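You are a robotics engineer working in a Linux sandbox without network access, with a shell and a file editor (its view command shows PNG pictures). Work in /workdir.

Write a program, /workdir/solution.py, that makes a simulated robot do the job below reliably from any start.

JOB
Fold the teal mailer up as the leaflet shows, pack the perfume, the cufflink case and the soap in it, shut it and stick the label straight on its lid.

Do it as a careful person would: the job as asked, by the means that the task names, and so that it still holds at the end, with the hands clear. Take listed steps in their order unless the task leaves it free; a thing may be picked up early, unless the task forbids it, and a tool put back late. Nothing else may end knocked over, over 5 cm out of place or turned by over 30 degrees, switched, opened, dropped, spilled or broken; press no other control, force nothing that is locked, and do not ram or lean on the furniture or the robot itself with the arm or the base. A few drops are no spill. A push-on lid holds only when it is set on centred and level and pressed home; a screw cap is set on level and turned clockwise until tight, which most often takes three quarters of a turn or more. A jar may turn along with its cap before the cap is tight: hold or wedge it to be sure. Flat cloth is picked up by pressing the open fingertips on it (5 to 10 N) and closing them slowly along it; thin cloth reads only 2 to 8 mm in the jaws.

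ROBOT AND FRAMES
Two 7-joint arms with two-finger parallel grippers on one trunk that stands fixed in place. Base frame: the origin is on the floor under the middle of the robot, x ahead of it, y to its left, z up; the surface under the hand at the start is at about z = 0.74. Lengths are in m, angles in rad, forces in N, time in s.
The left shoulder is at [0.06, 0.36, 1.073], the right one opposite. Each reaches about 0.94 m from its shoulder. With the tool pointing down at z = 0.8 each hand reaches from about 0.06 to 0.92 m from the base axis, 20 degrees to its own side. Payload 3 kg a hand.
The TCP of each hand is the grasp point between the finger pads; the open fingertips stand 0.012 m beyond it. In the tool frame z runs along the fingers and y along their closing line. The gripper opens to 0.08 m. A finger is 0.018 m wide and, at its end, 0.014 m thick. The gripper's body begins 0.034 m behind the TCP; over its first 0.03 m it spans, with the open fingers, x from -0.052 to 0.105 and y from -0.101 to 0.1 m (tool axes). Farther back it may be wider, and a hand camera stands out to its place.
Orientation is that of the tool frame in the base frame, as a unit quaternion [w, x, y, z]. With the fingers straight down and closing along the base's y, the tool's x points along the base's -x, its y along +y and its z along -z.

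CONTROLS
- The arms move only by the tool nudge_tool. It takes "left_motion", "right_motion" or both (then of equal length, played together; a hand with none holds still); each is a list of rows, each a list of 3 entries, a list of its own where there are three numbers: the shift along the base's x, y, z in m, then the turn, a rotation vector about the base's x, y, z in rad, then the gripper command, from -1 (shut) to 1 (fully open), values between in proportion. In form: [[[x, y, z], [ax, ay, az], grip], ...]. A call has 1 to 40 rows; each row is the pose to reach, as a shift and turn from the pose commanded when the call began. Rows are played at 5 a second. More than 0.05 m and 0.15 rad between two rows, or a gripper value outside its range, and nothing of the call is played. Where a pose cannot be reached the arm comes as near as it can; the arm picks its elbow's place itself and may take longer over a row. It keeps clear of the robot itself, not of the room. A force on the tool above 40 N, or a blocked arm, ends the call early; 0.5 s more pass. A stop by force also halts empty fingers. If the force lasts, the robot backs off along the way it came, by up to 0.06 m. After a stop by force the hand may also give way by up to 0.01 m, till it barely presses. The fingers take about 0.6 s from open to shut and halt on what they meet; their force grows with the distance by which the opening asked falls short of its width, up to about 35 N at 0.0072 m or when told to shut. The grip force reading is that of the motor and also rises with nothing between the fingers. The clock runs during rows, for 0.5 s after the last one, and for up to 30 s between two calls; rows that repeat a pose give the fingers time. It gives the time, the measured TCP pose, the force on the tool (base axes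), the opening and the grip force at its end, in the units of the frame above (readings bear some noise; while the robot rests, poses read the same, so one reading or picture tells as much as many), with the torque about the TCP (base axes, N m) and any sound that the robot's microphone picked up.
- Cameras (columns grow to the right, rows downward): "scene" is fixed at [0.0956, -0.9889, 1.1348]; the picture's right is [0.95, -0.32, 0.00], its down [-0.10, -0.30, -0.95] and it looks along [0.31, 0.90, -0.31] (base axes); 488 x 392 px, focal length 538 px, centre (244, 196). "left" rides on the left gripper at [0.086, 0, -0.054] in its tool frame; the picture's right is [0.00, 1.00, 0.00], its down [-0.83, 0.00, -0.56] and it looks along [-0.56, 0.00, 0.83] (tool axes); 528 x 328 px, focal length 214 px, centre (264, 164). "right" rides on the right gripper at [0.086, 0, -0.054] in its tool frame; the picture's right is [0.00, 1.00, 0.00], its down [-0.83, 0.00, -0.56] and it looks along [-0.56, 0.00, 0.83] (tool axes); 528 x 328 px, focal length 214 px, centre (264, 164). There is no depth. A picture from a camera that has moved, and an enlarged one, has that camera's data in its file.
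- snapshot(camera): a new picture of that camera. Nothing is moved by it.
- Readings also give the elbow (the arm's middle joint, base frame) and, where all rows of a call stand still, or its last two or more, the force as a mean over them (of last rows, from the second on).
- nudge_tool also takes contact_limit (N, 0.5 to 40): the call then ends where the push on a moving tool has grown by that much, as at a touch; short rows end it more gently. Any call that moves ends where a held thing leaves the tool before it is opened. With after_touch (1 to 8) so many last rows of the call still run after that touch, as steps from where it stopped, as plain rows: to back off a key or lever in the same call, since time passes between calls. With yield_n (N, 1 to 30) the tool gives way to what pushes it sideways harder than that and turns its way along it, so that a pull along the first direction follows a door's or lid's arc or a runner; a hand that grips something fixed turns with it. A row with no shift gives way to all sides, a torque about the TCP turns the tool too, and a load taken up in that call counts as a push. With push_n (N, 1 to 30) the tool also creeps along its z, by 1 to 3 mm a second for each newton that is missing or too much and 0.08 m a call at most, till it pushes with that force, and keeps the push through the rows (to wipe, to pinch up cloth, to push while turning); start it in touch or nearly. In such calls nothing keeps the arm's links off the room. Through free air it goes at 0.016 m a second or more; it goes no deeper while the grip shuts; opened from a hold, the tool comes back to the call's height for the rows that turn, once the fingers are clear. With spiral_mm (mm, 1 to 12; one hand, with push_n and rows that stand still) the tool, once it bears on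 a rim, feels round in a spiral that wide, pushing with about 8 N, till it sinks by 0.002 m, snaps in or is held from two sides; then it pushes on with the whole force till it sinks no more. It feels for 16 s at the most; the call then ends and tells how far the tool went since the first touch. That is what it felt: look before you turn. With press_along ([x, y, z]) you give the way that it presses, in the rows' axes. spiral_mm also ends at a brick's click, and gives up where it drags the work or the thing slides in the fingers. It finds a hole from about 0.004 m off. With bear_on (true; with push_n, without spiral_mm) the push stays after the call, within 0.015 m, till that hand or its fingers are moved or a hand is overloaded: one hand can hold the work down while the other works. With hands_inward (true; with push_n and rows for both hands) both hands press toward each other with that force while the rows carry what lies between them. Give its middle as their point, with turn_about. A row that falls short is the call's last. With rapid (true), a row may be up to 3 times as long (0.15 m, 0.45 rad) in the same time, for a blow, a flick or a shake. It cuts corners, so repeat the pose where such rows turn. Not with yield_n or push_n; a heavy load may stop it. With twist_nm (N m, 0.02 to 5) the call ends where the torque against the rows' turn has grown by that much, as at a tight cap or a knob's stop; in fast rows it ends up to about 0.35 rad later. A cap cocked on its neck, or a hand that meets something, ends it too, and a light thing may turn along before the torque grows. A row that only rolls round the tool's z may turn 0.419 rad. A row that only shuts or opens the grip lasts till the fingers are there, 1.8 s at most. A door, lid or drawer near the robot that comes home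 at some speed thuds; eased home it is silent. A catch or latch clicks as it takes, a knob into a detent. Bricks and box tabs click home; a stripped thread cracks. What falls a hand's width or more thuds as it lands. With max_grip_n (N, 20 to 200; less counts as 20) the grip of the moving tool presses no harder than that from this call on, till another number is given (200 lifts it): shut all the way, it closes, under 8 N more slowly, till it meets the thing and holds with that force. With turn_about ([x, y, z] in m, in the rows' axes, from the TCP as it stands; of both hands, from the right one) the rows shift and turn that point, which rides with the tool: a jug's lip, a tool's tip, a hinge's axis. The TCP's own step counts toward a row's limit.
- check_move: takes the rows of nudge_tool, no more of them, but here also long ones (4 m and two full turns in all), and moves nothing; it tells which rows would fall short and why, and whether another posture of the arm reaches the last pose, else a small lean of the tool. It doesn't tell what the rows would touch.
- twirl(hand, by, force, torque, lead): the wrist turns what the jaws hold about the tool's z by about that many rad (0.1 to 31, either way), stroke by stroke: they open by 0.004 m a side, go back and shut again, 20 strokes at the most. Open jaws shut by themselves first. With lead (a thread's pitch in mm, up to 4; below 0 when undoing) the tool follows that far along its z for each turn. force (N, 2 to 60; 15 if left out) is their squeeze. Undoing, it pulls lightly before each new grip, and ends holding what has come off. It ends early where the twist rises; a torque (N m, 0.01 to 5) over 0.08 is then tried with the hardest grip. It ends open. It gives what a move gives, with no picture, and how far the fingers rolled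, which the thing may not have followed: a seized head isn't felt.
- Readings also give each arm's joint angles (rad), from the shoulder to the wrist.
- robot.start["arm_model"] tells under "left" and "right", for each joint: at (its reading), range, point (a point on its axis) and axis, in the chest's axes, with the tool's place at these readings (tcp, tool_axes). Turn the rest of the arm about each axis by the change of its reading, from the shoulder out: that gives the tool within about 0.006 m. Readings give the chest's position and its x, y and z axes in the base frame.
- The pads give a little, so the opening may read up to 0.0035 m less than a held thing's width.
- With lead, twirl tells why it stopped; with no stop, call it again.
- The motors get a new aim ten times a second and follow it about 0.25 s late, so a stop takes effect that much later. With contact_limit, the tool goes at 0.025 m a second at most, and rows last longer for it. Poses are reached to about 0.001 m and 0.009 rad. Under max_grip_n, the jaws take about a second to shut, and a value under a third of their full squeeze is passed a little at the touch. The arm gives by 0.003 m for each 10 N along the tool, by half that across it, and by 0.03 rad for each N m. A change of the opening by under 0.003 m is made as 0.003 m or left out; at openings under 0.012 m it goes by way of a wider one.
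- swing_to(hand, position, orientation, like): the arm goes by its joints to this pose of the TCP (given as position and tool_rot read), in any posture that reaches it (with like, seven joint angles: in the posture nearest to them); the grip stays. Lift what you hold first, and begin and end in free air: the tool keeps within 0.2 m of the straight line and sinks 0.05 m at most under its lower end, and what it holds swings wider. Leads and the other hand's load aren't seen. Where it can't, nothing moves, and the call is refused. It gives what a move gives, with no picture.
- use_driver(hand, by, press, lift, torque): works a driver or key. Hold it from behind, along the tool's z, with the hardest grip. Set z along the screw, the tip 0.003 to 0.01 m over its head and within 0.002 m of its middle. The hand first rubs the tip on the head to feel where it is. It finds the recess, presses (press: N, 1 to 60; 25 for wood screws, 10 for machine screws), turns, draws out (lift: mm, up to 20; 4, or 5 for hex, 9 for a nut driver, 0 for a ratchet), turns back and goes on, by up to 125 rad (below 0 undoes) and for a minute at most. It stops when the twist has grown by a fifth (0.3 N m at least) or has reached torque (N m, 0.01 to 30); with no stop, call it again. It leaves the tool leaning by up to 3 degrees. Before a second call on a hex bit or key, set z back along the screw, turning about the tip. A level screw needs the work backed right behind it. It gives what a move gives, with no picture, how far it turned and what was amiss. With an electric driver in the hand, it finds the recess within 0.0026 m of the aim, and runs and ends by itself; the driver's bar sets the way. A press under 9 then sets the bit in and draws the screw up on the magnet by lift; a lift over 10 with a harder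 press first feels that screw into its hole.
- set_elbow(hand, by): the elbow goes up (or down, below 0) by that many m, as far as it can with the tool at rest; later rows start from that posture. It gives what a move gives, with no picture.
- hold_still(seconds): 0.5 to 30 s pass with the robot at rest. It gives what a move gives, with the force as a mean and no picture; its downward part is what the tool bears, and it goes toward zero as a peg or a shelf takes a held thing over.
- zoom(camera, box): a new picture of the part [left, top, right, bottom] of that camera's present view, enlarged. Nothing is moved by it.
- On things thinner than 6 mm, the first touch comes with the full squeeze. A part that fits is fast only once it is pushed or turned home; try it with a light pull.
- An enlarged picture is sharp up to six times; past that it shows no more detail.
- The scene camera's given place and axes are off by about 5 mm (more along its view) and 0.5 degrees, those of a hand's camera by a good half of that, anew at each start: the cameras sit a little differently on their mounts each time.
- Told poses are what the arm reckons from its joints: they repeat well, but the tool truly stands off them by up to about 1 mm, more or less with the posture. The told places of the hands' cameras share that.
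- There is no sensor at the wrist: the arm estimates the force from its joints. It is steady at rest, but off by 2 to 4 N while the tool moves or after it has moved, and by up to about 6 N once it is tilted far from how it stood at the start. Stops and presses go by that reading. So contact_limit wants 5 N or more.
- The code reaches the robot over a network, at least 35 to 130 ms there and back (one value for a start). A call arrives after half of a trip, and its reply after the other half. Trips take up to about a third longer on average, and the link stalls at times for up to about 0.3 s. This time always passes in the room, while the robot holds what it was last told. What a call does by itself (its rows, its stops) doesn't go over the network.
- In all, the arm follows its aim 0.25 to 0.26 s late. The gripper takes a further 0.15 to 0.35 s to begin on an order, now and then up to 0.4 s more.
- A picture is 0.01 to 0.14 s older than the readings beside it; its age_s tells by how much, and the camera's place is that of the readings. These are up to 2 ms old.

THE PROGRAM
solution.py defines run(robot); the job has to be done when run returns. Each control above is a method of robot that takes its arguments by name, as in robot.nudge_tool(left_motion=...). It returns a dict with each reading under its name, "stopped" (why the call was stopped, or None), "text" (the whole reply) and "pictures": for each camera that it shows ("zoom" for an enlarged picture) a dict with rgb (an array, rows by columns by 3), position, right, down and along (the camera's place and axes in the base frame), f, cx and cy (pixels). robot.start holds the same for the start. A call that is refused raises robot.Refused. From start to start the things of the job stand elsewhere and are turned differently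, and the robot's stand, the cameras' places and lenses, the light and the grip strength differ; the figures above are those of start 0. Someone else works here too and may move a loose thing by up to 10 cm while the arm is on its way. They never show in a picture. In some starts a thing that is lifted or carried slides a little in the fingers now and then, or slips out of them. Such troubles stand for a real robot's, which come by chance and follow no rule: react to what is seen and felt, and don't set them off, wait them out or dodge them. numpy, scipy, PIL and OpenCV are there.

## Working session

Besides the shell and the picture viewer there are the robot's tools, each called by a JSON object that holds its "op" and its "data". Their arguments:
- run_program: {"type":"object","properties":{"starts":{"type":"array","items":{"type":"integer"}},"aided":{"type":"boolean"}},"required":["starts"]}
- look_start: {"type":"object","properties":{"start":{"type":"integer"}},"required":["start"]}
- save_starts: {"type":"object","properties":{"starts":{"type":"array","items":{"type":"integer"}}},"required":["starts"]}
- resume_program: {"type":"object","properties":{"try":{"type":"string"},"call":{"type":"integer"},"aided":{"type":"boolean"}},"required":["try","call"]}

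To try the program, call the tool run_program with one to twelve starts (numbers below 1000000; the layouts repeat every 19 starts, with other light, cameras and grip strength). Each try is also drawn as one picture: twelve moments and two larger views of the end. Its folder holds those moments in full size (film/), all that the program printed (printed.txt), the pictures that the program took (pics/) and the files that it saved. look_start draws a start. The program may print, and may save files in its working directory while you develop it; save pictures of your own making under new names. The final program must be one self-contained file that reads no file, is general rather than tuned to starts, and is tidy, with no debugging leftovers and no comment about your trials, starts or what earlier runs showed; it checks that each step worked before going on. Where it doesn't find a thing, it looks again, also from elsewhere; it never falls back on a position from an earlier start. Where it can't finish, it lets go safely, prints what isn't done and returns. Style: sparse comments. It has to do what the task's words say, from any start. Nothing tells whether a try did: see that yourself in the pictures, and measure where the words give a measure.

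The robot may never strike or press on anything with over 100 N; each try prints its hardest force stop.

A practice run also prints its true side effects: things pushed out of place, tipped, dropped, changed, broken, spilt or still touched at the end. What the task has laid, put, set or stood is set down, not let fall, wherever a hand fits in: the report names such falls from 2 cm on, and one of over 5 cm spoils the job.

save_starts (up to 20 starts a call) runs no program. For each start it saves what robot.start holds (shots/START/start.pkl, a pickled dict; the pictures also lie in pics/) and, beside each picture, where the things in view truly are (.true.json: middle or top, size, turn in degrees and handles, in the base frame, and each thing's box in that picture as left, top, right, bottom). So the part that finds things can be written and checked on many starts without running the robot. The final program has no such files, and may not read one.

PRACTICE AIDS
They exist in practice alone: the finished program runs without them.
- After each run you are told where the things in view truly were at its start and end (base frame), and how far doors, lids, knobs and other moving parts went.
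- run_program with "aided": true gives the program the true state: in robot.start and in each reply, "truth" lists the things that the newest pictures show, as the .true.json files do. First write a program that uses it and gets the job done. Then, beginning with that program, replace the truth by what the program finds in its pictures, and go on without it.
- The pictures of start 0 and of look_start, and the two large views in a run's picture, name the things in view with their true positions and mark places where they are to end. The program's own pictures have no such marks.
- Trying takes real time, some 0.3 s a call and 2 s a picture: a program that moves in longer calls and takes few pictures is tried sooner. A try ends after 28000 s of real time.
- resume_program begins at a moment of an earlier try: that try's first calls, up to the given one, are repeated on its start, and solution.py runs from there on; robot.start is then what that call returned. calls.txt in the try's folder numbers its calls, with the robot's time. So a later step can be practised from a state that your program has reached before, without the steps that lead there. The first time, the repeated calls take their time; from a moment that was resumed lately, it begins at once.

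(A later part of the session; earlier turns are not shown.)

```bash
cd /workdir; cat src/a_head.py src/b_shapes.py
```

```text
import re
from contextlib import suppress

import cv2
import numpy as np
from scipy import ndimage
from scipy.optimize import least_squares
from scipy.spatial.transform import Rotation as Rot

# Lengths are in mm and angles in degrees.
HANDS = ("left", "right")
SIDE = {"left": -1, "right": 1}
TABLE, CARD, TIP = 740.0, 3.0, 12.4
ELBOW_OUT = 0.45
CELL = 4.0
GRID_X, GRID_Y = np.arange(40, 1040, CELL), np.arange(-760, 740, CELL)


class Trouble(Exception):
    """A step cannot be finished."""


class Stopped(Trouble):
    """A move ended early."""


class Cramped(Stopped):
    """An arm could not follow a move."""


def sind(a):
    return np.sin(np.radians(a))


def cosd(a):
    return np.cos(np.radians(a))


def wrap(a, period=360):
    return (a + period / 2) % period - period / 2


def unit(v):
    return v / (np.linalg.norm(v, axis=-1, keepdims=True) + 1e-12)


def rot(axis, deg):
    a = np.array({"x": (1, 0, 0), "y": (0, 1, 0), "z": (0, 0, 1)}[axis] if isinstance(axis, str) else axis, float)
    return Rot.from_rotvec(unit(a) * np.radians(deg)).as_matrix()


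def down(cam, lean=0, toward=0):
    """Fingers down with the camera toward the azimuth cam; the wrist leans toward another azimuth."""
    return rot((-sind(toward), cosd(toward), 0), lean) @ rot("z", cam) @ np.diag([1.0, -1.0, -1.0])


class Pose:
    """TCP, tool axes and jaw opening."""

    def __init__(self, p, R, w=0.0):
        self.p, self.R, self.w = np.array(p, float), R, w

    def shifted(self, d):
        return Pose(self.p + d, self.R, self.w)

    def up(self, dz):
        return self.shifted((0, 0, dz))

    def jaws(self, w):
        return Pose(self.p, self.R, w)

    def toward(self, o, t):
        v = Rot.from_matrix(o.R @ self.R.T).as_rotvec()
        return Pose(self.p + (o.p - self.p) * t, Rot.from_rotvec(v * t).as_matrix() @ self.R, self.w + (o.w - self.w) * t)

    def gap(self, o):
        return np.array([np.linalg.norm(o.p - self.p), Rot.from_matrix(o.R @ self.R.T).magnitude()])


class Frame:
    """A frame on the table; with side -1 its x is mirrored, so that either hand can work at +x."""

    def __init__(self, o, yaw, side=1):
        self.o, self.yaw, self.side = np.array(o, float), yaw, side
        self.R = rot("z", yaw) @ np.diag([side, 1.0, 1.0])

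    def facing(self, side):
        return Frame(self.o, self.yaw, side)

    def world(self, p):
        return np.asarray(p, float) @ self.R.T + self.o

    def local(self, p):
        return (np.asarray(p, float) - self.o) @ self.R

    def pose(self, p, R, w=0.0, at=(0, 0, 0)):
        """The pose that puts the tool point `at` (from the fingertips' middle) on the local point p."""
        p = np.asarray(p, float) - R @ (np.array(at, float) + (0, 0, TIP))
        return Pose(self.world(p), self.R @ R @ np.diag([1.0, self.side, 1.0]), w)


def place(state, side=1):
    return Frame((state[0], state[1], TABLE), state[2], side)


def hand_hulls(q):
    """Corner points of the convex parts of a hand and its wrist."""
    def box(xs, ys, zs):
        return [(x, y, z) for x in xs for y in ys for z in zs]

    def drum(r, zs):
        return [(r * cosd(a), r * sind(a), z) for a in range(0, 360, 45) for z in zs]

    h = q.w / 2
    parts = [box((-17, 17), (-92, 92), (-46.5,)) + box((-20, 20), (-101, 101), (-56,)) + box((-29, 29), (-96, 96), (-118, -150)),
             box((-52, -30), (-16, 16), (-58, -98)),
             [(x, y, z) for y in (-13, 13) for x, z in ((90, -61), (109, -83), (88, -97), (73, -75), (28, -110), (26, -99))],
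             drum(48, (-125, -210)) + drum(58, (-260, -300))]
    for s in (-1, 1):
        parts += [box((-8.8, 8.8), (s * h, s * (h + 13.5)), (0, -18)),
                  box((-8.8, 8.8), (s * (h + 7), s * (h + 15)), (-18,)) + box((-10.5, 10.5), (s * (h + 10), s * (h + 24.5)), (-35, -47))]
    return [(np.array(P) + (0, 0, TIP)) @ q.R.T + q.p for P in parts]


def mirrored(half):
    return half + [(-x, y) for x, y in half[::-1]]


def rectangle(a, b):
    return mirrored([(a / 2, -b / 2), (a / 2, b / 2)])


def blank_panels():
    """name: (parent, hinge point, hinge axis, outline) of the flat blank; x runs right, y toward the lid."""
    panels = {"base": (None, (0, 0), (1, 0), rectangle(181.4, 118)),
              "front": ("base", (0, -59), (-1, 0), mirrored([(87.5, -119.8), (87.5, -59)])),
              "back": ("base", (0, 59), (1, 0), mirrored([(87.5, 59), (87.5, 120)])),
              "lid": ("back", (0, 120), (1, 0), mirrored([(79.5, 120), (79.5, 234.5)])),
              "tuck": ("lid", (0, 234.5), (1, 0), mirrored([(75, 234.5), (75, 270), (69, 282.5), (55, 288.7)]))}
    ear = [(87.5, 62), (142, 62), (142, 102), (117, 115.7), (87.5, 117.7)]
    for s, n in ((1, "right "), (-1, "left ")):
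        for name, parent, hinge, outline in (
                ("front ear", "front", 87.5, [(x, -y) for x, y in ear[::-1]]),
                ("back ear", "back", 87.5, ear),
                ("outer", "base", 90.7, [(90.7, -60), (152, -60), (152, 60), (90.7, 60)]),
                ("top", n + "outer", 152, [(152, -56), (158.5, -56), (158.5, 56), (152, 56)]),
                ("inner", n + "top", 158.5, [(158.5, -56), (217.5, -53), (217.5, 53), (158.5, 56)]),
                ("wing", "lid", 79.5, [(79.5, 121.5), (98.5, 129), (108.5, 137.5), (122, 155), (131.3, 171), (131.3, 209.5), (79.5, 227.5)])):
            panels[n + name] = (parent, (s * hinge, 0), (0, -s), [(s * x, y) for x, y in outline[::s]])
    return panels


def border(outline, gap):
    """Points along an anticlockwise outline, and the outward direction at each."""
    points, outward = [], []
    for a, b in zip(np.array(outline, float), np.roll(outline, -1, 0)):
        length = np.linalg.norm(b - a)
        n = max(1, int(length / gap))
        points += [(*(a + (b - a) * (i + 0.5) / n), 0) for i in range(n)]
        outward += [((b - a)[1] / length, (a - b)[0] / length, 0)] * n
    return np.array(points), np.array(outward)


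class Block:
    """An upright box; its state is x, y and yaw."""

    def __init__(self, name, tint, size, foot=0.0):
        self.name, self.tint, self.size, self.foot = name, tint, size, foot
        self.points, self.outward = border(rectangle(*size[:2]), 4)
        self.state = None

    def frame(self):
        return place(self.state)

    def rim(self, state):
        F, P = place(state), np.vstack([self.points + (0, 0, self.foot + z) for z in (0, self.size[2])])
        return F.world(P), np.vstack([self.outward] * 2) @ F.R.T

    def tangents(self, state):
        return np.cross(self.rim(state)[1], (0, 0, 1))

    def shown(self, state, picture):
        P, out = self.rim(state)
        facing = ((picture.position - P) * out).sum(1) > 0
        return facing == (np.arange(len(P)) < len(self.points))


class Mailer:
    """The hinged blank; its state is x, y, yaw and the angle of every panel."""

    name, tint = "mailer", "teal"

    def __init__(self):
        self.panels = blank_panels()
        self.index = {n: 3 + i for i, n in enumerate(self.panels)}
        self.borders = [border(p[3], 6) for p in self.panels.values()]
        self.sides = [border(p[3], 1000) for p in self.panels.values()]
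        self.owner = np.tile(np.repeat(np.arange(len(self.panels)), [len(b[0]) for b in self.borders]), 2)
        self.state = np.zeros(3 + len(self.panels))
        beyond = np.vstack([P + 0.5 * out for P, out in self.borders])
        self.cut = np.tile(~np.any([self.within(i, beyond) for i in range(len(self.panels))], 0), 2)

    def __getitem__(self, name):
        return self.state[self.index[name]]

    def __setitem__(self, name, angle):
        self.state[self.index[name]] = angle

    def frame(self, side=1):
        return place(self.state, side)

    def loose(self, state):
        """The numbers of the state that are worth fitting: panels that lie on the table cannot move."""
        raised = {None: False}
        for name, (parent, *_) in self.panels.items():
            raised[name] = raised[parent] or state[self.index[name]] > 4
        return [0, 1, 2] + [i for name, i in self.index.items() if raised[name] and "top" not in name]

    def within(self, i, P):
        middle, out = self.sides[i]
        return (P @ out.T < (middle * out).sum(1)).all(1)

    def depth(self, p):
        """How far inside the flat blank's outline a point lies."""
        rim = np.vstack([P for P, _ in self.borders] * 2)[self.cut]
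        inside = any(self.within(i, p[None])[0] for i in range(len(self.panels)))
        return np.linalg.norm(rim - p, axis=1).min() * (1 if inside else -1)

    def placements(self, state):
        F = place(state)
        T = {None: (F.R, F.o)}
        turns = Rot.from_rotvec([(*p[2], 0) for p in self.panels.values()] * np.radians(state[3:, None])).as_matrix()
        for (name, (parent, hinge, _, _)), Q in zip(self.panels.items(), turns):
            (R, t), p = T[parent], np.array((*hinge, CARD / 2))
            T[name] = R @ Q, t + R @ (p - Q @ p)
        return list(T.values())[1:]

    def rim(self, state):
        T = self.placements(state)
        P = [(P + (0, 0, z)) @ R.T + t for z in (0, CARD) for (P, _), (R, t) in zip(self.borders, T)]
        return np.vstack(P), np.vstack([out @ R.T for (_, out), (R, _) in zip(self.borders, T)] * 2)

    def tangents(self, state):
        return np.vstack([np.cross(out, (0, 0, 1)) @ R.T for (_, out), (R, _) in zip(self.borders, self.placements(state))] * 2)

    def corners(self, state):
        return [np.array([(x, y, CARD / 2) for x, y in p[3]]) @ R.T + t
                for p, (R, t) in zip(self.panels.values(), self.placements(state))]

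    def first_hit(self, T, eye, P):
        """How far behind each point the line of sight first meets card."""
        first = np.full(len(P), np.inf)
        for i, (R, t) in enumerate(T):
            e, d = (eye - t) @ R, (P - eye) @ R
            s = (CARD * (e[2] > 0) - e[2]) / (d[:, 2] + 1e-9)
            first = np.where((s > 0) & self.within(i, e + d * s[:, None]), np.minimum(first, s), first)
        return (first - 1) * np.linalg.norm(P - eye, axis=1)

    def shown(self, state, picture):
        """The rim points where teal ends: against the room, or at a brown cut edge."""
        T, (P, out) = self.placements(state), self.rim(state)
        normal = np.array([R[:, 2] for R, _ in T])[self.owner] * np.repeat((-1, 1), len(P) // 2)[:, None]
        sight = unit(picture.position - P)
        along = np.cross(out, normal)
        aside = unit(np.cross(along, sight))
        aside *= np.sign((aside * out).sum(1))[:, None]
        brown = self.cut & ((sight * out).sum(1) > 0.55)
        alone = np.isinf(self.first_hit(T, picture.position, P + 5 * aside))
        return ((sight * normal).sum(1) > 0.1) & (self.first_hit(T, picture.position, P) > -3) & (brown | alone)
```

```bash
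cd /workdir; cat src/c_see.py
```

```text
class Camera:
    def __init__(self):
        self.mount, self.wood = np.zeros(6), None


class Picture:
    """A hand camera's picture, its colours balanced on the table's wood."""

    def __init__(self, raw, camera, hulls):
        self.camera, self.f, self.centre = camera, raw["f"], np.array([raw["cx"], raw["cy"]]) - 0.5
        self.told = np.array(raw["position"]) * 1000, np.array([raw["right"], raw["down"], raw["along"]]).T
        rgb = cv2.GaussianBlur(raw["rgb"].astype(np.float32), (0, 0), 0.7) + 1
        if camera.wood is None:
            hue, saturation, _ = cv2.split(cv2.cvtColor(rgb / 256, cv2.COLOR_RGB2HSV))
            camera.wood = np.median(rgb[(hue > 10) & (hue < 70) & (saturation > 0.2)], axis=0)
        self.rgb, self.tints = rgb / camera.wood, {}
        hidden = np.ones(rgb.shape[:2], np.uint8)
        hidden[1:-1, 1:-1] = 0
        for P in hulls:
            P = P[(P - self.position) @ self.axes[:, 2] > 5]
            if len(P) > 2:
                cv2.fillConvexPoly(hidden, cv2.convexHull(self.project(P).astype(np.int32)), 1)
        self.clear = 1 - cv2.dilate(hidden, np.ones((9, 9), np.uint8)).astype(np.float32)
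        card = cv2.morphologyEx(self.tint("teal"), cv2.MORPH_CLOSE, np.ones((5, 5), np.uint8))
        self.teal = self.clear * np.clip(7 * card - 3.1, -1, 1)

    @property
    def position(self):
        return self.told[0] + self.told[1] @ self.camera.mount[:3]

    @property
    def axes(self):
        return self.told[1] @ Rot.from_rotvec(np.radians(self.camera.mount[3:])).as_matrix()

    def project(self, P):
        c = (P - self.position) @ self.axes
        return c[..., :2] / np.maximum(c[..., 2:], 1) * self.f + self.centre

    def tint(self, name):
        """A map that is near 1 on the named colour and near 0 on wood."""
        if name not in self.tints:
            R, G, B = cv2.split(self.rgb)
            bright = (R + G + B) / 3
            near = cv2.GaussianBlur(bright, (0, 0), 3) + 0.03
            if name == "black":
                hue = np.max([2.8 * R - 1.8 * B, 1.2 * bright - 0.6, 0.1 * bright, 3 * self.tint("teal") - 1.7], 0)
                hue = cv2.morphologyEx(hue, cv2.MORPH_OPEN, np.ones((7, 7), np.uint8))
                value = 1 - hue / cv2.blur(cv2.morphologyEx(hue, cv2.MORPH_CLOSE, np.ones((75, 75), np.uint8)), (15, 15))
            elif name == "white":
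                value = cv2.morphologyEx(B, cv2.MORPH_CLOSE, np.ones((7, 7), np.uint8))
                value = 1.2 * value / (cv2.GaussianBlur(value, (0, 0), 25) + 0.03) - 1
            elif name == "grey":
                value = np.log(B / R)
            else:
                value = {"teal": (G + B) / 2 - R, "pink": 2.4 * (R - G) + (B - G), "yellow": 0.6 * (R + G) - 1.2 * B}[name] / near
            self.tints[name] = value
        return self.tints[name]

    def edges(self, thing, state, reach):
        """Looks across the thing's outline for the step in its colour: point numbers, pixels, normals, offsets, steps."""
        P, out = thing.rim(state)
        i = np.flatnonzero(thing.shown(state, self) & (sample(self.clear, self.project(P)) > 0.99))
        u = self.project(P[i])
        along = self.project(P[i] + thing.tangents(state)[i]) - u
        normal = unit(along[:, ::-1] * (1, -1))
        normal *= np.sign(((self.project(P[i] + out[i]) - u) * normal).sum(1))[:, None]
        offsets = np.arange(-reach - 1.5, reach + 1.6, 0.5)
        line = u[:, None] + normal[:, None] * offsets[:, None]
        profile = sample(self.tint(thing.tint), line)
        step = (profile[:, :-6] - profile[:, 6:]) * sample(self.clear, line)[:, 3:-3]
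        best = step.max(1, initial=0)
        peak = offsets[3:-3][(step * (1 - 0.3 * np.abs(offsets[3:-3]) / reach)).argmax(1)]
        weight = np.maximum(step - 0.65 * best[:, None], 1e-9) * (np.abs(offsets[3:-3] - peak[:, None]) < 2.1)
        return i, u, normal, weight @ offsets[3:-3] / weight.sum(1), best


def sample(image, u):
    return ndimage.map_coordinates(image, [u[..., 1], u[..., 0]], order=1)


def misfit(thing, state, pictures, edges):
    P = thing.rim(state)[0]
    return np.concatenate([(((p.project(P[i]) - u) * normal).sum(1) - offset)[step > 0.25]
                           for p, (i, u, normal, offset, step) in zip(pictures, edges)])


def fit(thing, state, pictures, free=(0, 1, 2), reaches=(10, 5, 2.5)):
    """Fits the free numbers of the state to the pictures; also gives the share of the outline that was found."""
    state, free = np.array(state, float), list(free)
    guess, firmness = state[free], np.where(np.array(free) < 3, 0.01, 0.1)
    for reach in reaches:
        edges = [p.edges(thing, state, reach) for p in pictures]

        def errors(v):
            state[free] = guess + v
            return np.r_[misfit(thing, state, pictures, edges), firmness * v]

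        left = errors(least_squares(errors, state[free] - guess, loss="cauchy", f_scale=reach / 2.2, max_nfev=12).x)
    expected = sum(len(e[0]) for e in edges)
    return state, (np.abs(left[:-len(free)]) < 1.5).sum() / max(expected, 20)


def calibrate(mailer, pictures):
    """Finds how the cameras sit on their mounts from several views of the flat blank."""
    cameras = list({id(p.camera): p.camera for p in pictures}.values())
    v, start = np.zeros(3 + 6 * len(cameras)), mailer.state[:3].copy()
    for reach in (10, 5, 2.5):
        edges = [p.edges(mailer, mailer.state, reach) for p in pictures]

        def errors(v):
            mailer.state[:3] = start + v[:3]
            for camera, mount in zip(cameras, v[3:].reshape(-1, 6)):
                camera.mount = mount.copy()
            return np.r_[misfit(mailer, mailer.state, pictures, edges), (v[3:].reshape(-1, 2, 3) / [[10], [1]]).ravel()]

        v = least_squares(errors, v, loss="cauchy", f_scale=reach / 4, max_nfev=15).x
        left = errors(v)
    return (np.abs(left) < 1.5).sum() / max(sum(len(e[0]) for e in edges), 20)


def grid(z):
    x, y = np.meshgrid(GRID_X, GRID_Y, indexing="ij")
    return np.stack([x, y, np.full(x.shape, TABLE + z)], -1)


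def overhead(pictures, tint, z):
    """The plane z from above: 1 where it has the tint, -1 where not, 0 where unseen."""
    total, seen = 0, 1e-6
    for p in pictures:
        u = p.project(grid(z))
        clear = sample(p.clear, u)
        total, seen = total + clear * np.clip(4 * sample(p.tint(tint), u) - 2.2, -1, 1), seen + clear
    return (total / seen).astype(np.float32)


def search(view, patches, yaws, allowed=True):
    """Where a pattern of (outline, value) patches fits the overhead view best: x, y, yaw and the match, 1 at most."""
    half = int(max(np.linalg.norm(o, axis=1).max() for o, _ in patches) / CELL) + 2
    view, best = np.pad(view, half), (0, 0, 0, -1)
    for yaw in yaws:
        pattern = np.zeros((2 * half + 1, 2 * half + 1), np.float32)
        for outline, value in patches:
            corners = (np.array(outline) @ rot("z", yaw)[:2, :2].T / CELL + half)[:, ::-1]
            cv2.fillPoly(pattern, [np.round(corners * 16).astype(np.int32)], value, shift=4)
        match = np.where(allowed, cv2.matchTemplate(view, pattern, cv2.TM_CCORR) / np.abs(pattern).sum(), -1)
        i, j = np.unravel_index(match.argmax(), match.shape)
        if match[i, j] > best[3]:
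            best = GRID_X[i], GRID_Y[j], yaw, match[i, j]
    return np.array(best[:3], float), best[3]


def ringed(outlines, width):
    ring = width * np.array([(cosd(a), sind(a)) for a in range(0, 360, 45)])
    hulls = [cv2.convexHull((np.array(o)[:, None] + ring).reshape(-1, 2).astype(np.float32))[:, 0] for o in outlines]
    return [(h, -1) for h in hulls] + [(o, 1) for o in outlines]


def table_lines(pictures):
    """The table's front and left edges, and the foot of the leaflet: straight lines where the wood ends."""
    total, seen = 0, 1e-6
    for p in pictures:
        u = p.project(grid(0))
        grey = sample(p.tint("grey"), u)
        usable = ndimage.binary_erosion((sample(p.clear, u) > 0.99) & (sample(p.tint("teal"), u) < 0.55), np.ones((5, 5)))
        total = total + usable * np.clip([5 * (np.roll(grey, -2, a) - np.roll(grey, 2, a)) for a in (0, 1)], -1, 1)
        seen = seen + usable
    ahead, aside = (total / seen).astype(np.float32)
    front = ndimage.uniform_filter1d(-ahead[:, np.abs(GRID_Y) < 450].mean(1), 3) * (GRID_X < 500)
    i = np.flatnonzero((front == ndimage.maximum_filter1d(front, 5)) & (front >= 0.4 * front.max()))[-1]
    left = ndimage.uniform_filter1d(aside[i:i + 100].mean(0), 3) * (GRID_Y > 380)
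    foot, match = search(ahead, [(rectangle(500, 8), -0.5), (rectangle(420, 8), 1)], range(-114, -65, 2),
                         (np.abs(GRID_X[:, None] - GRID_X[i] - 450) < 130) & (GRID_Y > -150))
    return GRID_X[i], GRID_Y[left.argmax()], foot, min(front[i], left.max(), match)


def overlap(mailer, state, pictures):
    """How well the mailer's silhouette covers the teal: the sum of +1 on teal and -1 off it, and its area."""
    score, area = 0, 1
    corners = mailer.corners(state)
    for p in pictures:
        mask = np.zeros(p.clear.shape, np.uint8)
        for P in corners:
            cv2.fillConvexPoly(mask, np.round(16 * p.project(P)).astype(np.int32), 1, shift=4)
        n = cv2.countNonZero(mask)
        score, area = score + n * cv2.mean(p.teal, mask)[0], area + n * cv2.mean(p.clear, mask)[0]
    return score, area


def settle(mailer, state, pictures, sweeps=()):
    """Moves the silhouette onto the teal; sweeps lists (panel, angles) that are tried throughout."""
    def best(i, values):
        trials = [np.r_[state[:i], v, state[i + 1:]] for v in values]
        return max(trials, key=lambda s: overlap(mailer, s, pictures)[0] - 1.5 * abs(s[i] - state[i]))

    for step in (24, 10, 4):
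        for _ in range(6):
            before = state
            for i in range(3):
                state = best(i, state[i] + np.array((0, -step, step)) / (1 + (i == 2)))
            if (state == before).all():
                break
        for name, angles in sweeps if step < 24 else ():
            state = best(mailer.index[name], [state[mailer.index[name]], *angles])
    return state
```

```bash
cd /workdir; cat src/d_arms.py
```

```text
class Chain:
    """Kinematics of one arm."""

    def __init__(self, start, hand):
        self.hand, m = hand, start["arm_model"][hand]
        C, c = np.array(start["chest axes"]).T, np.array(start["chest position"])
        self.at, self.range = np.array(m["at"]), np.array(m["range"])
        self.point, self.axis = (np.array(m["point"]) @ C.T + c) * 1000, unit(np.array(m["axis"]) @ C.T)
        self.tcp, self.R = (C @ m["tcp"] + c) * 1000, C @ np.array(m["tool_axes"]).T

    def forward(self, q):
        """The tool's pose, its Jacobian and the joints' places."""
        R, t, points, axes = np.eye(3), np.zeros(3), [], []
        for p, a, Q in zip(self.point, self.axis, Rot.from_rotvec(self.axis * (q - self.at)[:, None]).as_matrix()):
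            points.append(R @ p + t)
            axes.append(R @ a)
            t, R = t + R @ (p - Q @ p), R @ Q
        pose = Pose(R @ self.tcp + t, R @ self.R)
        return pose, np.vstack([np.cross(axes, pose.p - points).T / 300, np.transpose(axes)]), points

    def follow(self, q, goal, steps=2):
        for _ in range(steps):
            pose, J, _ = self.forward(q)
            error = np.r_[(goal.p - pose.p) / 300, Rot.from_matrix(goal.R @ pose.R.T).as_rotvec()]
            q = q + J.T @ np.linalg.solve(J @ J.T + 1e-3 * np.eye(6), error)
        return q

    def easy(self, goal):
        """The joint angles for a pose with the elbow up and a little out, which keeps the forearms apart."""
        q = self.at
        for pose in route(self.hand, Pose(self.tcp, self.R), goal) + [goal] * 6:
            q = self.follow(q + (q[2] - ELBOW_OUT) * np.array((0.7, 0, -0.7, 0, 0, 0, 0)), pose)
        return q

    def margin(self, q):
        return np.minimum(q - self.range[:, 0], self.range[:, 1] - q)

    def balls(self, q):
        """Middles of balls that stand for the wrist and forearm, and for the shoulder."""
        pose, J, points = self.forward(q)
        inward, back = SIDE[self.hand] * J[3:, 5], unit(points[3] - points[4])
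        forearm = points[4] + np.array([(85, 0), (85, 60), (55, 130), (0, 220), (30, 390)]) @ (inward, back)
        return np.vstack([forearm, pose.p - 230 * pose.R[:, 2]]), points[0] + np.outer((-80, 0, 80), J[3:, 1])

    def trace(self, q, path):
        """The joint angles along a path, as the arm would pick them."""
        return np.array([q := self.follow(q, pose) for pose in spaced([[self.forward(q)[0]] + path])[0]])

    def postures(self, q):
        """Other joint angles that leave the tool where it is."""
        pose = self.forward(q)[0]
        for sign in (1, -1):
            x, way = q, None
            for _ in range(5):
                v = np.linalg.svd(self.forward(x)[1])[2][-1]
                way = v * (sign if way is None else np.sign(v @ way))
                x = self.follow(x + 0.35 * way, pose, 3)
                yield x


def spaced(paths, step=40):
    """Cuts paths that are played together into rows, leaving out their first poses."""
    n = max(map(len, paths))
    paths, rows = [p + p[-1:] * (n - len(p)) for p in paths], [[] for _ in paths]
    for i in range(n - 1):
        k = int(max((p[i].gap(p[i + 1]) / (step, 0.14)).max() for p in paths) - 1e-6) + 1
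        for p, out in zip(paths, rows):
            out += [p[i].toward(p[i + 1], (j + 1) / k) for j in range(k)]
    return rows


def lean_and_roll(A, B):
    lean = Rot.align_vectors([B[:, 2]], [A[:, 2]])[0]
    return lean.as_rotvec(), np.degrees(Rot.from_matrix((lean.as_matrix() @ A).T @ B).as_rotvec()[2])


def route(hand, a, b):
    """Poses from a to b that lean the tool directly and roll it the way that does not wind up the wrist."""
    lean, roll = lean_and_roll(a.R, b.R)
    slack = down(180 + 60 * SIDE[hand])
    unwound = lean_and_roll(slack, b.R)[1] - lean_and_roll(slack, a.R)[1]
    roll = unwound + wrap(roll - unwound)
    n = int(max(np.linalg.norm(b.p - a.p) / 39, np.hypot(np.linalg.norm(lean), np.radians(roll)) / 0.135)) + 1
    return [Pose(a.p + (b.p - a.p) * t, Rot.from_rotvec(lean * t).as_matrix() @ a.R @ rot("z", roll * t), b.w)
            for t in np.arange(1, n + 1) / n]


class Sketch:
    """Stands in for the arms and notes where a step would take the hands."""

    def __init__(self, aim):
        self.aim, self.poses, self.sounds = aim, [], ""

    def measured(self, hand):
        return self.aim[hand]

    def move(self, paths, step=40, **options):
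        lists = [[self.aim[h]] + (p if isinstance(p, list) else [p]) for h, p in paths.items()]
        self.play(dict(zip(paths, spaced(lists, step))), **options)

    def go(self, goals, **options):
        """Through free air by way of the given poses."""
        lists = {h: p if isinstance(p, list) else [p] for h, p in goals.items()}
        self.move({h: sum((route(h, a, b) for a, b in zip([self.aim[h]] + p, p)), []) for h, p in lists.items()}, **options)

    def play(self, rows, **options):
        for hand, poses in rows.items():
            self.poses += poses
            self.aim[hand] = poses[-1]

    def prepare(self, hand, path, alone=True):
        pass

    def unwind(self, hand, leeway):
        pass


class Arms(Sketch):
    def __init__(self, robot):
        self.robot, self.reply = robot, robot.start
        self.chain = {h: Chain(robot.start, h) for h in HANDS}
        super().__init__({h: self.measured(h) for h in HANDS})

    def measured(self, hand):
        w, x, y, z = self.reply[hand + "_tool_rot"]
        return Pose(np.array(self.reply[hand + "_position"]) * 1000, Rot.from_quat([x, y, z, w]).as_matrix(),
                    np.clip(self.reply[hand + "_width"] * 1000, 0, 80))

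    def force(self, hand):
        return np.array(self.reply[hand + "_wrist_force"])

    def motion(self, hand, poses):
        a = self.aim[hand]
        return [[((q.p - a.p) / 1000).tolist(), Rot.from_matrix(q.R @ a.R.T).as_rotvec().tolist(),
                 float(np.clip(q.w / 40 - 1, -1, 1))] for q in poses]

    def play(self, rows, carrying=False, **options):
        while any(rows.values()):
            part = {h: poses[:40] for h, poses in rows.items()}
            try:
                self.reply = self.robot.nudge_tool(**{h + "_motion": self.motion(h, p) for h, p in part.items()}, **options)
            except self.robot.Refused as refusal:
                raise Stopped(str(refusal)) from None
            text = self.reply["text"]
            short = [1000 * float(m) + 200 * float(rad) for m, rad in re.findall(r"short by ([\d.]+) m and ([\d.]+) rad", text)]
            why = self.reply["stopped"] or "out of reach" * (max(short, default=0) > 15)
            row = int((re.findall(r"stopped in row (\d+)", text) or [41])[0])
            self.sounds += " ".join(re.findall(r"heard: (.*)", text))
            self.aim.update({h: poses[:row][-1] for h, poses in part.items()})
            for h in HANDS:
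                now = self.measured(h).jaws(self.aim[h].w)
                if why or short or now.gap(self.aim[h])[0] > max(1.3, np.linalg.norm(self.force(h))):
                    self.aim[h] = now
            if why and (carrying or "left the tool" not in why):
                raise (Cramped if short or "robot's body" in why else Stopped)(why)
            rows = {h: poses[max(1, row - 1):] for h, poses in rows.items()}

    def visit(self, poses):
        """Takes the hands to poses in the open, keeping their height until they are nearly there."""
        poses = {h: self.uncramped(h, q) for h, q in poses.items()}
        try:
            self.go({h: [q.up(max(0, min(self.aim[h].p[2], TABLE + 210) - q.p[2])), q] for h, q in poses.items()})
        except Cramped:
            for hand, pose in poses.items():
                self.swing(hand, pose)
            self.go(poses)
        for hand in poses:
            self.unwind(hand)

    def joints(self, hand):
        return np.array(self.reply[hand + "_joint angles"])

    def prepare(self, hand, path, alone=True):
        """In free air, takes a posture from which the path stays inside the joints' ranges and clear of the robot."""
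        chain, now = self.chain[hand], self.joints(hand)
        other = [self.chain[h].balls(self.joints(h))[0] for h in HANDS if h != hand and alone]

        def gap(q):
            forearm, shoulder = chain.balls(q)
            return np.linalg.norm(forearm[:, None] - np.vstack([shoulder, *other]), axis=-1).min() - 110

        def worth(q):
            Q = chain.trace(q, path)
            room = min(0.5, np.delete(chain.margin(Q), 3, 1).min())
            tight = max(0, 45 - min(map(gap, Q[::-4])))
            return room - 0.1 * np.abs(Q[:, 4]).max() - 0.05 * np.linalg.norm(q - now) - tight / 120

        stay = worth(now)
        best = max(chain.postures(now), key=worth) if stay < 0.3 else now
        if best is not now and worth(best) > stay + 0.08:
            self.swing(hand, self.aim[hand], best)

    def unwind(self, hand, leeway=0.7):
        q = self.joints(hand)
        if not -leeway < q[2] - ELBOW_OUT < 0.7 or abs(q[4]) > 1.7:
            self.swing(hand, self.aim[hand])

    def swing(self, hand, pose, joints=None):
        x, y, z, w = Rot.from_matrix(pose.R).as_quat().tolist()
        like = (self.chain[hand].easy(pose) if joints is None else joints).tolist()
        with suppress(self.robot.Refused):
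            self.reply = self.robot.swing_to(hand=hand, position=(pose.p / 1000).tolist(), orientation=[w, x, y, z], like=like)
            self.aim[hand] = (self.measured(hand) if self.reply["stopped"] else pose).jaws(self.aim[hand].w)

    def uncramped(self, hand, q):
        """The pose, moved away from the shoulder if the elbow cannot fold that far."""
        out = (q.p - 207 * q.R[:, 2] - self.chain[hand].point[0]) * (1, 1, 0)
        return q.shifted(unit(out) * max(0, 315 - np.linalg.norm(out)))
```

```bash
cd /workdir; cat src/e_steps.py
```

```text
def roles(F):
    """The hand that works at the frame's +x, and the one that holds."""
    return HANDS[::-F.side]


def ready(F, hand):
    """Clear of the mailer, with all of it in the camera's view."""
    return F.facing(SIDE[hand]).pose((170, -40, 200), down(-25, 5, -25), 80)


def peek(F, hand):
    """A view from the front, for the walls that the other one shows edge-on."""
    return F.facing(SIDE[hand]).pose((85, -65, 205), down(-80), 80)


def landing(q, depth):
    return [q.up(z) for z in (28, 12, 4, 1.5, 0, -3, -6) if z > -depth] + [q.up(-depth)]


def shove(arms, a, b, spread):
    """Both hands press on the blank and slide it; the line between them goes from a to b (x, y, yaw)."""
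    arms.go({h: shove_pose(h, a, spread).up(70) for h in HANDS})
    for hand in HANDS:
        arms.unwind(hand, 0.3)
        arms.prepare(hand, [shove_pose(hand, line, spread) for line in (a, b)], alone=False)
    arms.move({h: landing(shove_pose(h, a, spread), 2) for h in HANDS})
    sunk = {h: arms.measured(h).p[2] - shove_pose(h, a, spread).p[2] - 2 for h in HANDS}
    n = int((np.hypot(*(b - a)[:2]) + spread * np.radians(abs(b - a)[2])) / 8) + 3
    way = np.cumsum([0] + [min(4, i + 1, 2 * (n - i)) for i in range(n)])
    arms.move({h: [shove_pose(h, a + (b - a) * t, spread).up(sunk[h]) for t in way / way[-1]] for h in HANDS})
    arms.move({h: [arms.aim[h].up(6), arms.aim[h].up(80)] for h in HANDS})


def shove_pose(hand, line, spread):
    F = Frame(place(line, SIDE[hand]).world((spread, 0, 0)), -90, SIDE[hand])
    return F.pose((0, 0, 2.5), down(0, 12, 90), 0, (0, -13.5, 0))


def feel_edge(arms, hand, at, edge):
    """Sets a finger on the table outside a flap and slides it up to the edge; gives that and the table's height."""
    arms.move({hand: landing(at(edge + 9, 0), 1.5)})
    floor = arms.measured(hand).p[2] - at(0, 0).p[2] + 0.5
    arms.move({hand: [at(edge + d, floor) for d in (9, 9, 4.5, 1, -1, -2.5, -4)]})
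    return reached(arms, hand, at), floor


def reached(arms, hand, at):
    return (arms.measured(hand).p - at(0, 0).p) @ (at(1, 0).p - at(0, 0).p)


def pry(at, hinge, edge, floor, top, easing=0.02):
    """The finger's flat side bears on the flap's edge and carries it up by friction."""
    radius = lambda a: edge - hinge - 3.6 + easing * a
    return [at(hinge + radius(a) * cosd(a), floor + radius(a) * sind(a))
            for a in (0, 3, 8, 15, 24, 34, 46, 58, 70, 80, 90, 96) if a <= top]


def behind_wall(F, rows):
    return [F.pose((x, 59 + r * cosd(a) + 14 * sind(a), r * sind(a) - 14 * cosd(a)), down(180 + toward, lean, toward))
            for a, r, x, lean, toward in rows]


# Wall angle, distance from its crease, x, lean and the lean's azimuth.
BACK_SWING = ((45, 108, 83, 78, 0), (60, 100, 83, 78, 3), (75, 90, 82, 75, 14), (90, 78, 80, 70, 28), (105, 67, 76, 63, 40),
              (120, 56, 70, 50, 45), (132, 52, 64, 40, 45), (143, 50, 62, 35, 45), (151, 50, 60, 31, 45), (158, 50, 58, 28, 45))


def lift_back(arms, F):
    """Pries up a wing of the lid, gets under it and gives the back wall its first fold."""
    work, hold = roles(F)
    at = lambda x, z: F.pose((x, 190, z), down(-90), 0, (0, 13.6, 0))
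    weight = F.pose((-70, -30, CARD), down(-90), 80)
    wedge = [F.pose(p, down(cam, lean)) for *p, cam, lean in (
        (150, 190, 35, -100, 5), (150, 180, 10, 180, 42), (126, 175, 7, 180, 42), (112, 205, 10, 180, 48),
        (98, 170, 14, 180, 54), (90, 205, 17, 180, 58), (84, 180, 21, 180, 61))]
    swing = behind_wall(F, ((21, 120, 83, 67, 0), (30, 115, 83, 74, 0)) + BACK_SWING[:5])
    arms.go({work: at(140, 70), hold: weight.up(60)})
    arms.prepare(work, [at(140, 0)] + wedge + swing)
    arms.move({hold: landing(weight, 8)})
    arms.move({work: pry(at, 80, *feel_edge(arms, work, at, 131.3), 58) + wedge[:2]})
    arms.move({work: wedge[2:]}, 10)
    arms.move({work: swing}, 15)
    arms.move({work: swing[-2:1:-1] + behind_wall(F, [(35, 110, 160, 60, 0)])}, 25)
    arms.move({work: arms.aim[work].shifted(F.R @ (15, 0, 90)), hold: [weight, weight.up(40)]})


def fold_front(arms, F):
    """Pries the front wall up twice, gets under it and folds it well past upright."""
    work, hold = roles(F)
    at = lambda r, z, x=22, lean=0: F.pose((x, -r, z), down(0, lean), 0, (0, -13.6, 0))
    over = lambda a: at(crease + 47 * cosd(a), 47 * sind(a) + 2, 72, 25)
    weight, crease = F.pose((-92, 31, CARD), down(110), 80), 59
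    arms.go({work: at(128, 70), hold: [weight.shifted(F.R @ (-40, -60, 170)), weight.up(50)]})
    arms.unwind(hold, 0.12)
    arms.prepare(work, [at(128, 0), over(90), over(154), ready(F, work)])
    arms.move({hold: landing(weight, 8)})
    edge, floor = feel_edge(arms, work, at, 119.5)
    arms.move({work: pry(at, 59, edge + 0.2, floor, 34, -0.11)})
    arms.move({work: [at(120, 22), at(126, 10), at(126, 3)] + [at(edge + d, floor) for d in (5, 0, -1.5, -3, -4.5)]})
    crease = reached(arms, work, at) - 58.5
    arms.move({work: [at(crease + 59 * cosd(a) - inward, 59 * sind(a) - 8)
                      for a, inward in ((12, 4), (18, 4), (26, 4), (36, 3), (48, 2), (58, 0))]})
    arms.move({work: [at(112, 36), at(124, 22, 45), at(124, 12, 72), at(121, 8, 72)]})
    arms.move({work: [at(crease + 59 * cosd(a), 59 * sind(a) - 11, 72, max(0, a - 40) / 2) for a in (22, 35, 48, 62, 76, 90)]
               + [over(a) for a in (104, 118, 130, 140, 148)] + [over(154)] * 28}, 12)
    arms.move({work: [over(a) for a in (140, 120, 100, 85)] + [at(crease + 14, 50, 72, 18), at(80, 85, 72, 6), at(80, 125, 80)]}, 20)
    arms.move({hold: [weight, weight.up(50), weight.shifted(F.R @ (-40, -60, 170))]})


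def fold_back(arms, F):
    """Folds the back wall well past upright, so that it stays up."""
    work, hold = roles(F)
    weight = F.pose((-203, 0, CARD), down(180), 76)
    swing = behind_wall(F, ((35, 110, 170, 66, 0), (33, 110, 95, 74, 0)) + BACK_SWING)
    arms.go({hold: weight.up(60), work: F.pose((230, 60, 130), down(180, 40))})
    arms.prepare(work, swing)
    arms.move({hold: landing(weight, 8), work: swing[0]})
    arms.move({work: swing[1:] + swing[-1:] * 25}, 15)
    arms.move({work: swing[-2:4:-1] + behind_wall(F, ((72, 80, 110, 68, 20), (70, 90, 190, 60, 10)))}, 25)
    arms.move({hold: [weight, weight.up(80)], work: F.pose((230, 40, 150), down(180, 40))})


def wall_grip(F):
    return F.pose((-52, -59, 42), down(180, 36, 180))


def pinch_wall(arms, F, to):
    """Takes the front wall between the fingers, tows the mailer to another frame and holds it down there."""
    hold, grip = roles(F)[1], wall_grip(F)
    arms.go({hold: grip.jaws(36).up(70)})
    arms.unwind(hold, 0.2)
    arms.move({hold: [grip.jaws(36).up(z) for z in (35, 18, 0, 0)] + [grip] * 5})
    arms.move({hold: [wall_grip(to).up(z) for z in (0, 0, -1.5, -3)], roles(F)[0]: ready(to, roles(F)[0])}, 18)


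def free_wall(arms, F):
    hold = roles(F)[1]
    grip = arms.aim[hold].up(3)
    arms.move({hold: [grip, grip.jaws(36), grip.jaws(36).shifted(F.R @ (-20, -5, 40)), grip.jaws(36).shifted(F.R @ (-30, -5, 75))]})


# Ear angle, distance from its crease, the camera's azimuth, lean and the lean's azimuth.
EAR_SWING = {1: ((-48, 44, 0, 40, 0), (-24, 43, 0, 42, 0), (0, 42, 0, 43, 0), (20, 42, 0, 44, 0), (40, 42, 0, 45, 0),
                 (58, 42, -6, 45, -5), (74, 42, -22, 42, -15), (88, 42, -40, 34, -25), (102, 43, -58, 24, -35),
                 (116, 44, -72, 20, -40), (128, 46, -84, 19, -45), (139, 48, -90, 19, -47)),
             -1: ((-50, 44, -100, 0, 0), (-25, 42, -100, 4, -70), (0, 40, -100, 10, -70), (20, 40, -100, 12, -60),
                  (40, 40, -100, 12, -45), (58, 40, -96, 12, -30), (74, 39, -90, 12, -15), (88, 39, -82, 12, 0),
                  (102, 39, -72, 12, 10), (116, 41, -62, 12, 20), (128, 43, -54, 12, 30), (139, 45, -48, 12, 40))}


def fold_ears(arms, F):
    """One corner of the shut fingers swings the back ear in, then the front ear."""
    work = roles(F)[0]
    for end, aside in ((1, 25), (-1, 10)):
        corner = lambda a, r: (87.5, 59 * end, 0) + rot("x", -3 * end) @ (
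            r * cosd(a) + 1.5 * sind(a), end * (1.5 * cosd(a) - r * sind(a)), 33)
        swing = [F.pose(corner(a, r), down(*attitude), 0, (-8, 13.6, 0)) for a, r, *attitude in EAR_SWING[end]]
        arms.go({work: swing[0].shifted(F.R @ (28, 0, 80))})
        arms.prepare(work, swing)
        arms.move({work: [swing[0].shifted(F.R @ (aside - 12, 0, 30)), swing[0]]})
        arms.move({work: swing[1:] + swing[-1:] * 8}, 12)
        arms.move({work: swing[-2:4:-1] + [swing[5].shifted(F.R @ d) for d in ((aside, 0, 0), (2 * aside, 0, 55))]}, 20)


def inner_point(a, b, r, off=1.5):
    """A point of the inner wall, with the outer wall raised by a and the inner one by b."""
    top = a + max(0.14 * (b - a), 0.75 * (b - a) - 55)
    return (90.7 + 61.3 * cosd(a) + 6.5 * cosd(top) + r * cosd(b) + off * sind(b), -2,
            1.5 + 61.3 * sind(a) + 6.5 * sind(top) + r * sind(b) - off * cosd(b))


def curl_side(arms, F):
    """Pries the inner wall up, pinches it and folds the outer wall by it."""
    work = roles(F)[0]
    at = lambda x, z: F.pose((x, -2, z), down(-90), 0, (0, 13.6, 0))
    grip = lambda a, b, r, w: F.pose(inner_point(a, b, r, 0), down(-90, 90 - b), w)
    lift = ([grip(0, 54, 85, 48), grip(0, 54, 60, 48), grip(0, 58, 40, 40), grip(0, 58, 40, 20), grip(0, 58, 32, 20)]
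            + [grip(a, 58 + 0.46 * a, 32, 0) for a in (0, 8, 20, 32, 44, 56, 68, 80, 88, 93) + (96,) * 9]
            + [grip(60, 88, 32, 0), grip(60, 88, 32, 40), grip(55, 90, 80, 54)])
    arms.go({work: at(226, 70)})
    arms.prepare(work, [at(226, 0)] + lift)
    arms.move({work: pry(at, 155, *feel_edge(arms, work, at, 217.5), 96) + [at(170, 64), at(200, 70)]})
    arms.move({work: lift}, 15)


def lock_side(arms, F, back_is_loose):
    """Stands the outer wall up, rolls the inner wall over the ears and presses its tabs home."""
    work, hold = roles(F)
    outer = lambda a, lean, w=54: F.pose((90.7 + 53 * cosd(a) + 1.5 * sind(a), -2, 1.5 + 53 * sind(a) - 1.5 * cosd(a)),
                                         down(-90, lean), w, (0, -w / 2, 0))
    prop = lambda a, r=205: F.pose((-55, 60.5 + r * cosd(a), r * sind(a)), down(180, 36, 180), 0, (0, -13.6, 0))
    astride = lambda z, w, lean=0: F.pose((87.5, -2, z + 9), down(-90, lean, 180), w, (0, 0, -9))
    rise = [outer(34, 48), outer(46, 51), outer(60, 54), outer(74, 56), outer(88, 56), outer(88, 56, 40)]
    roll = []
    for b, r, lean in ((150, 13, 50), (172, 16, 37), (190, 20, 26), (210, 25, 14), (228, 30, 5), (243, 35, 0), (255, 40, 0),
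                       (262, 42, 0)):
        w = (92.6 - inner_point(90, b, r)[0]) / cosd(lean)
        roll.append(F.pose(inner_point(90, b, r), down(-90, lean), w, (0, w / 2, 0)))
    arms.go({work: rise[0].shifted(F.R @ (85, 0, 70))})
    arms.prepare(work, rise + roll)
    arms.move({work: [rise[0].shifted(F.R @ d) for d in ((70, 0, 12), (45, 0, 1))]})
    arms.move({work: rise}, 12)
    arms.move({work: roll[:2]}, 8)
    free_wall(arms, F)
    above = F.pose((-85, -60, 260), down(180, 36, 180))
    if back_is_loose:
        arms.move({hold: [above, prop(66, 295), prop(52)]})
        arms.move({hold: [prop(a) for a in (65, 75, 85, 92)]}, 15)
    arms.move({work: roll[2:] + [astride(22, 13)]}, 6)
    arms.move({work: [astride(20, 13), astride(18, 13)] + [astride(18, 8.7)] * 3 + [astride(16, 8.7)]})
    arms.sounds = ""
    for z, lean in ((15, 2), (14, 4), (12, 5), (10, 5)):
        if arms.sounds.count("click") < 2:
            arms.move({work: [astride(z, 8.7, lean)] * 2})
    arms.move({work: astride(19, 8.7, 2)})
    arms.move({work: [astride(19, 24, 2), astride(22, 30)] + [F.pose((62, -2, z), down(-90), 80) for z in (24, 40, 100)]}, 15)
    if back_is_loose:
        arms.move({hold: [prop(80), prop(80, 275), above], work: ready(F, work)})


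def fold_wing(arms, F):
    """One hand holds the lid by its tuck; the other folds a wing in and squeezes its crease."""
    work, hold = roles(F)
    grip = F.pose((18, 60, 208), down(180, 32, 180))
    at = lambda x, y, w=0: F.pose((x, y, 122), down(180, 85), w, (0, -w / 2, 0))
    swing = [at(124, 86)] + [at(79.5 + r * cosd(a) + 1.5 * sind(a), 60 - r * sind(a) + 1.5 * cosd(a) + 13.5 * (a < 100), w)
                             for a, r, w in ((0, 43, 0), (20, 44, 0), (40, 45, 0), (60, 46, 20), (78, 47, 40), (92, 47, 44),
                                             (108, 35, 44), (124, 36, 36), (140, 37, 27), (152, 37, 20), (160, 37, 15))]
    arms.go({hold: [F.pose((-150, 0, 270), down(180, 30, 180), 50), grip.jaws(50).up(60)], work: at(200, 40).up(40)})
    arms.prepare(work, swing)
    arms.move({hold: [grip.jaws(50)] + [grip] * 4 + [grip.up(-2)], work: [at(164, 86)] * 5 + swing[:1]})
    arms.move({work: swing[1:8]}, 10)
    arms.move({work: swing[8:] + swing[-1:] * 15}, 6)
    arms.move({work: [at(44, 36, 40), at(60, 26, 50), at(130, 26, 50)]}, 20)
    arms.move({hold: [grip, grip.jaws(50), grip.jaws(50).up(60), F.pose((-150, 0, 270), down(180, 30, 180), 50)],
               work: [arms.aim[work]] * 2 + [at(200, 20, 50).up(40)]})


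def shut_lid(arms, F):
    """Folds the tuck no further than it must, so that it wedges; one hand steers it in while the other backs the box."""
    work, hold = roles(F)
    roll = lambda a, w, x=60, dz=0: F.pose((x, 60 - 38 * sind(a), 177 + 38 * cosd(a) + dz), rot("x", a) @ down(180, 90), w)
    backing = lambda *p: F.pose(p, down(180, 68), 0, (0, -13.6, 0))
    on_lid = lambda a: F.pose((10, 59 - 108 * sind(a), 62.5 + 108 * cosd(a) + 1.5 * sind(a)), down(180))

    def on_tuck(a, tuck, lean):
        b = a + tuck
        return F.pose((10, 59 - 114.5 * sind(a) - 35 * sind(b) + 1.5 * cosd(b), 62.5 + 114.5 * cosd(a) + 35 * cosd(b) + 1.5 * sind(b)),
                      down(180, lean, -90), 0, (0, 13.5, 0))

    fold = [roll(0, 50), roll(0, 0)] + [roll(a, 0, dz=-3) for a in range(0, 89, 11)]
    arms.go({hold: on_tuck(0, 88, 0).shifted(F.R @ (-70, 0, 90)), work: [roll(0, 50, 170), roll(0, 50, 125)]})
    arms.prepare(work, fold)
    arms.move({work: fold})
    arms.move({hold: [on_tuck(0, 88, 0).up(z) for z in (30, 8, 0)], work: roll(88, 0)})
    arms.move({work: [roll(88, 12, 60, 4), roll(88, 12, 110, 6), roll(60, 12, 150, 6),
                      backing(140, 70, 130), backing(110, 78, 70), backing(72, 78, 50)]})
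    arms.move({work: backing(72, 63, 50)}, 6)
    arms.move({hold: [on_tuck(*row) for row in ((0, 90, 0), (12, 90, 3), (25, 90, 6), (38, 92, 9), (50, 96, 12))]}, 10)
    arms.move({hold: [on_tuck(a, tuck, 15) for a, tuck in ((56, 104), (60, 108), (64, 108), (70, 106))]}, 5)
    arms.move({hold: [arms.aim[hold].shifted(F.R @ d) for d in ((0, -14, 4), (0, -20, 60))] + [on_lid(55).shifted(F.R @ (0, -15, 5))]})
    arms.move({hold: [on_lid(a) for a in (66, 75, 84, 88, 89.5, 91)] + [on_lid(92)] * 20}, 5)
    arms.move({hold: arms.aim[hold].up(90), work: [backing(72, 78, 50), backing(150, 78, 120)]}, 15)


def label_grip(L, x, z, w=0, lean=73):
    """The label's free end between the fingers, which come from its right."""
    return L.pose((x, -35, z), down(-90, lean), w)


def take_label(arms, L):
    arms.go({"right": label_grip(L, 60, 190, 34)})
    arms.prepare("right", [label_grip(L, 16, 89)])
    arms.move({"right": [label_grip(L, 50, 110, 34), label_grip(L, 47, 95, 34), label_grip(L, 45, 89, 34)]})
    arms.move({"right": [label_grip(L, 16, 89, w) for w in (34, 28, 22, 16, 12, 0, 0)]}, 8)
    arms.move({"right": label_grip(L, 16, 140)}, 6)
    arms.move({"right": label_grip(L, 16, 170)}, 15)


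def lay_label(arms, D):
    """The right hand lays the label on the lid and lets go once the left one pins it."""
    pin = lambda x, z: D.pose((x, 25, 64 + z), down(180, 28, 180), 0, (8, 0, 0))
    arms.go({"right": label_grip(D, 16, 165, 0, 65), "left": pin(-110, 90)})
    arms.move({"right": label_grip(D, 16, 100, 0, 65)}, 20)
    arms.move({"right": label_grip(D, 16, 84, 0, 65)}, 5)
    arms.move({"left": [pin(-18, z) for z in (40, 12, 5, 1, -1, -3, -3)]})
    arms.move({"right": [label_grip(D, x, z, 13, 65) for x, z in ((16, 84), (16, 84), (45, 86), (120, 150))]}, 12)
    arms.move({"left": pin(-18, 40)}, 12)


def press_label(arms, D):
    on = lambda x, y: D.pose((x, y, 64), down(180))
    arms.go({"left": on(-18, 0).up(40)})
    arms.move({"left": [on(x, y).up(z) for x in (-18, 0, 18) for y in (0, 27, -27) for z in (12, 4, 1, -1.5, -3.5, -3.5, 8)]})
    arms.move({"left": arms.aim["left"].up(60)})
```

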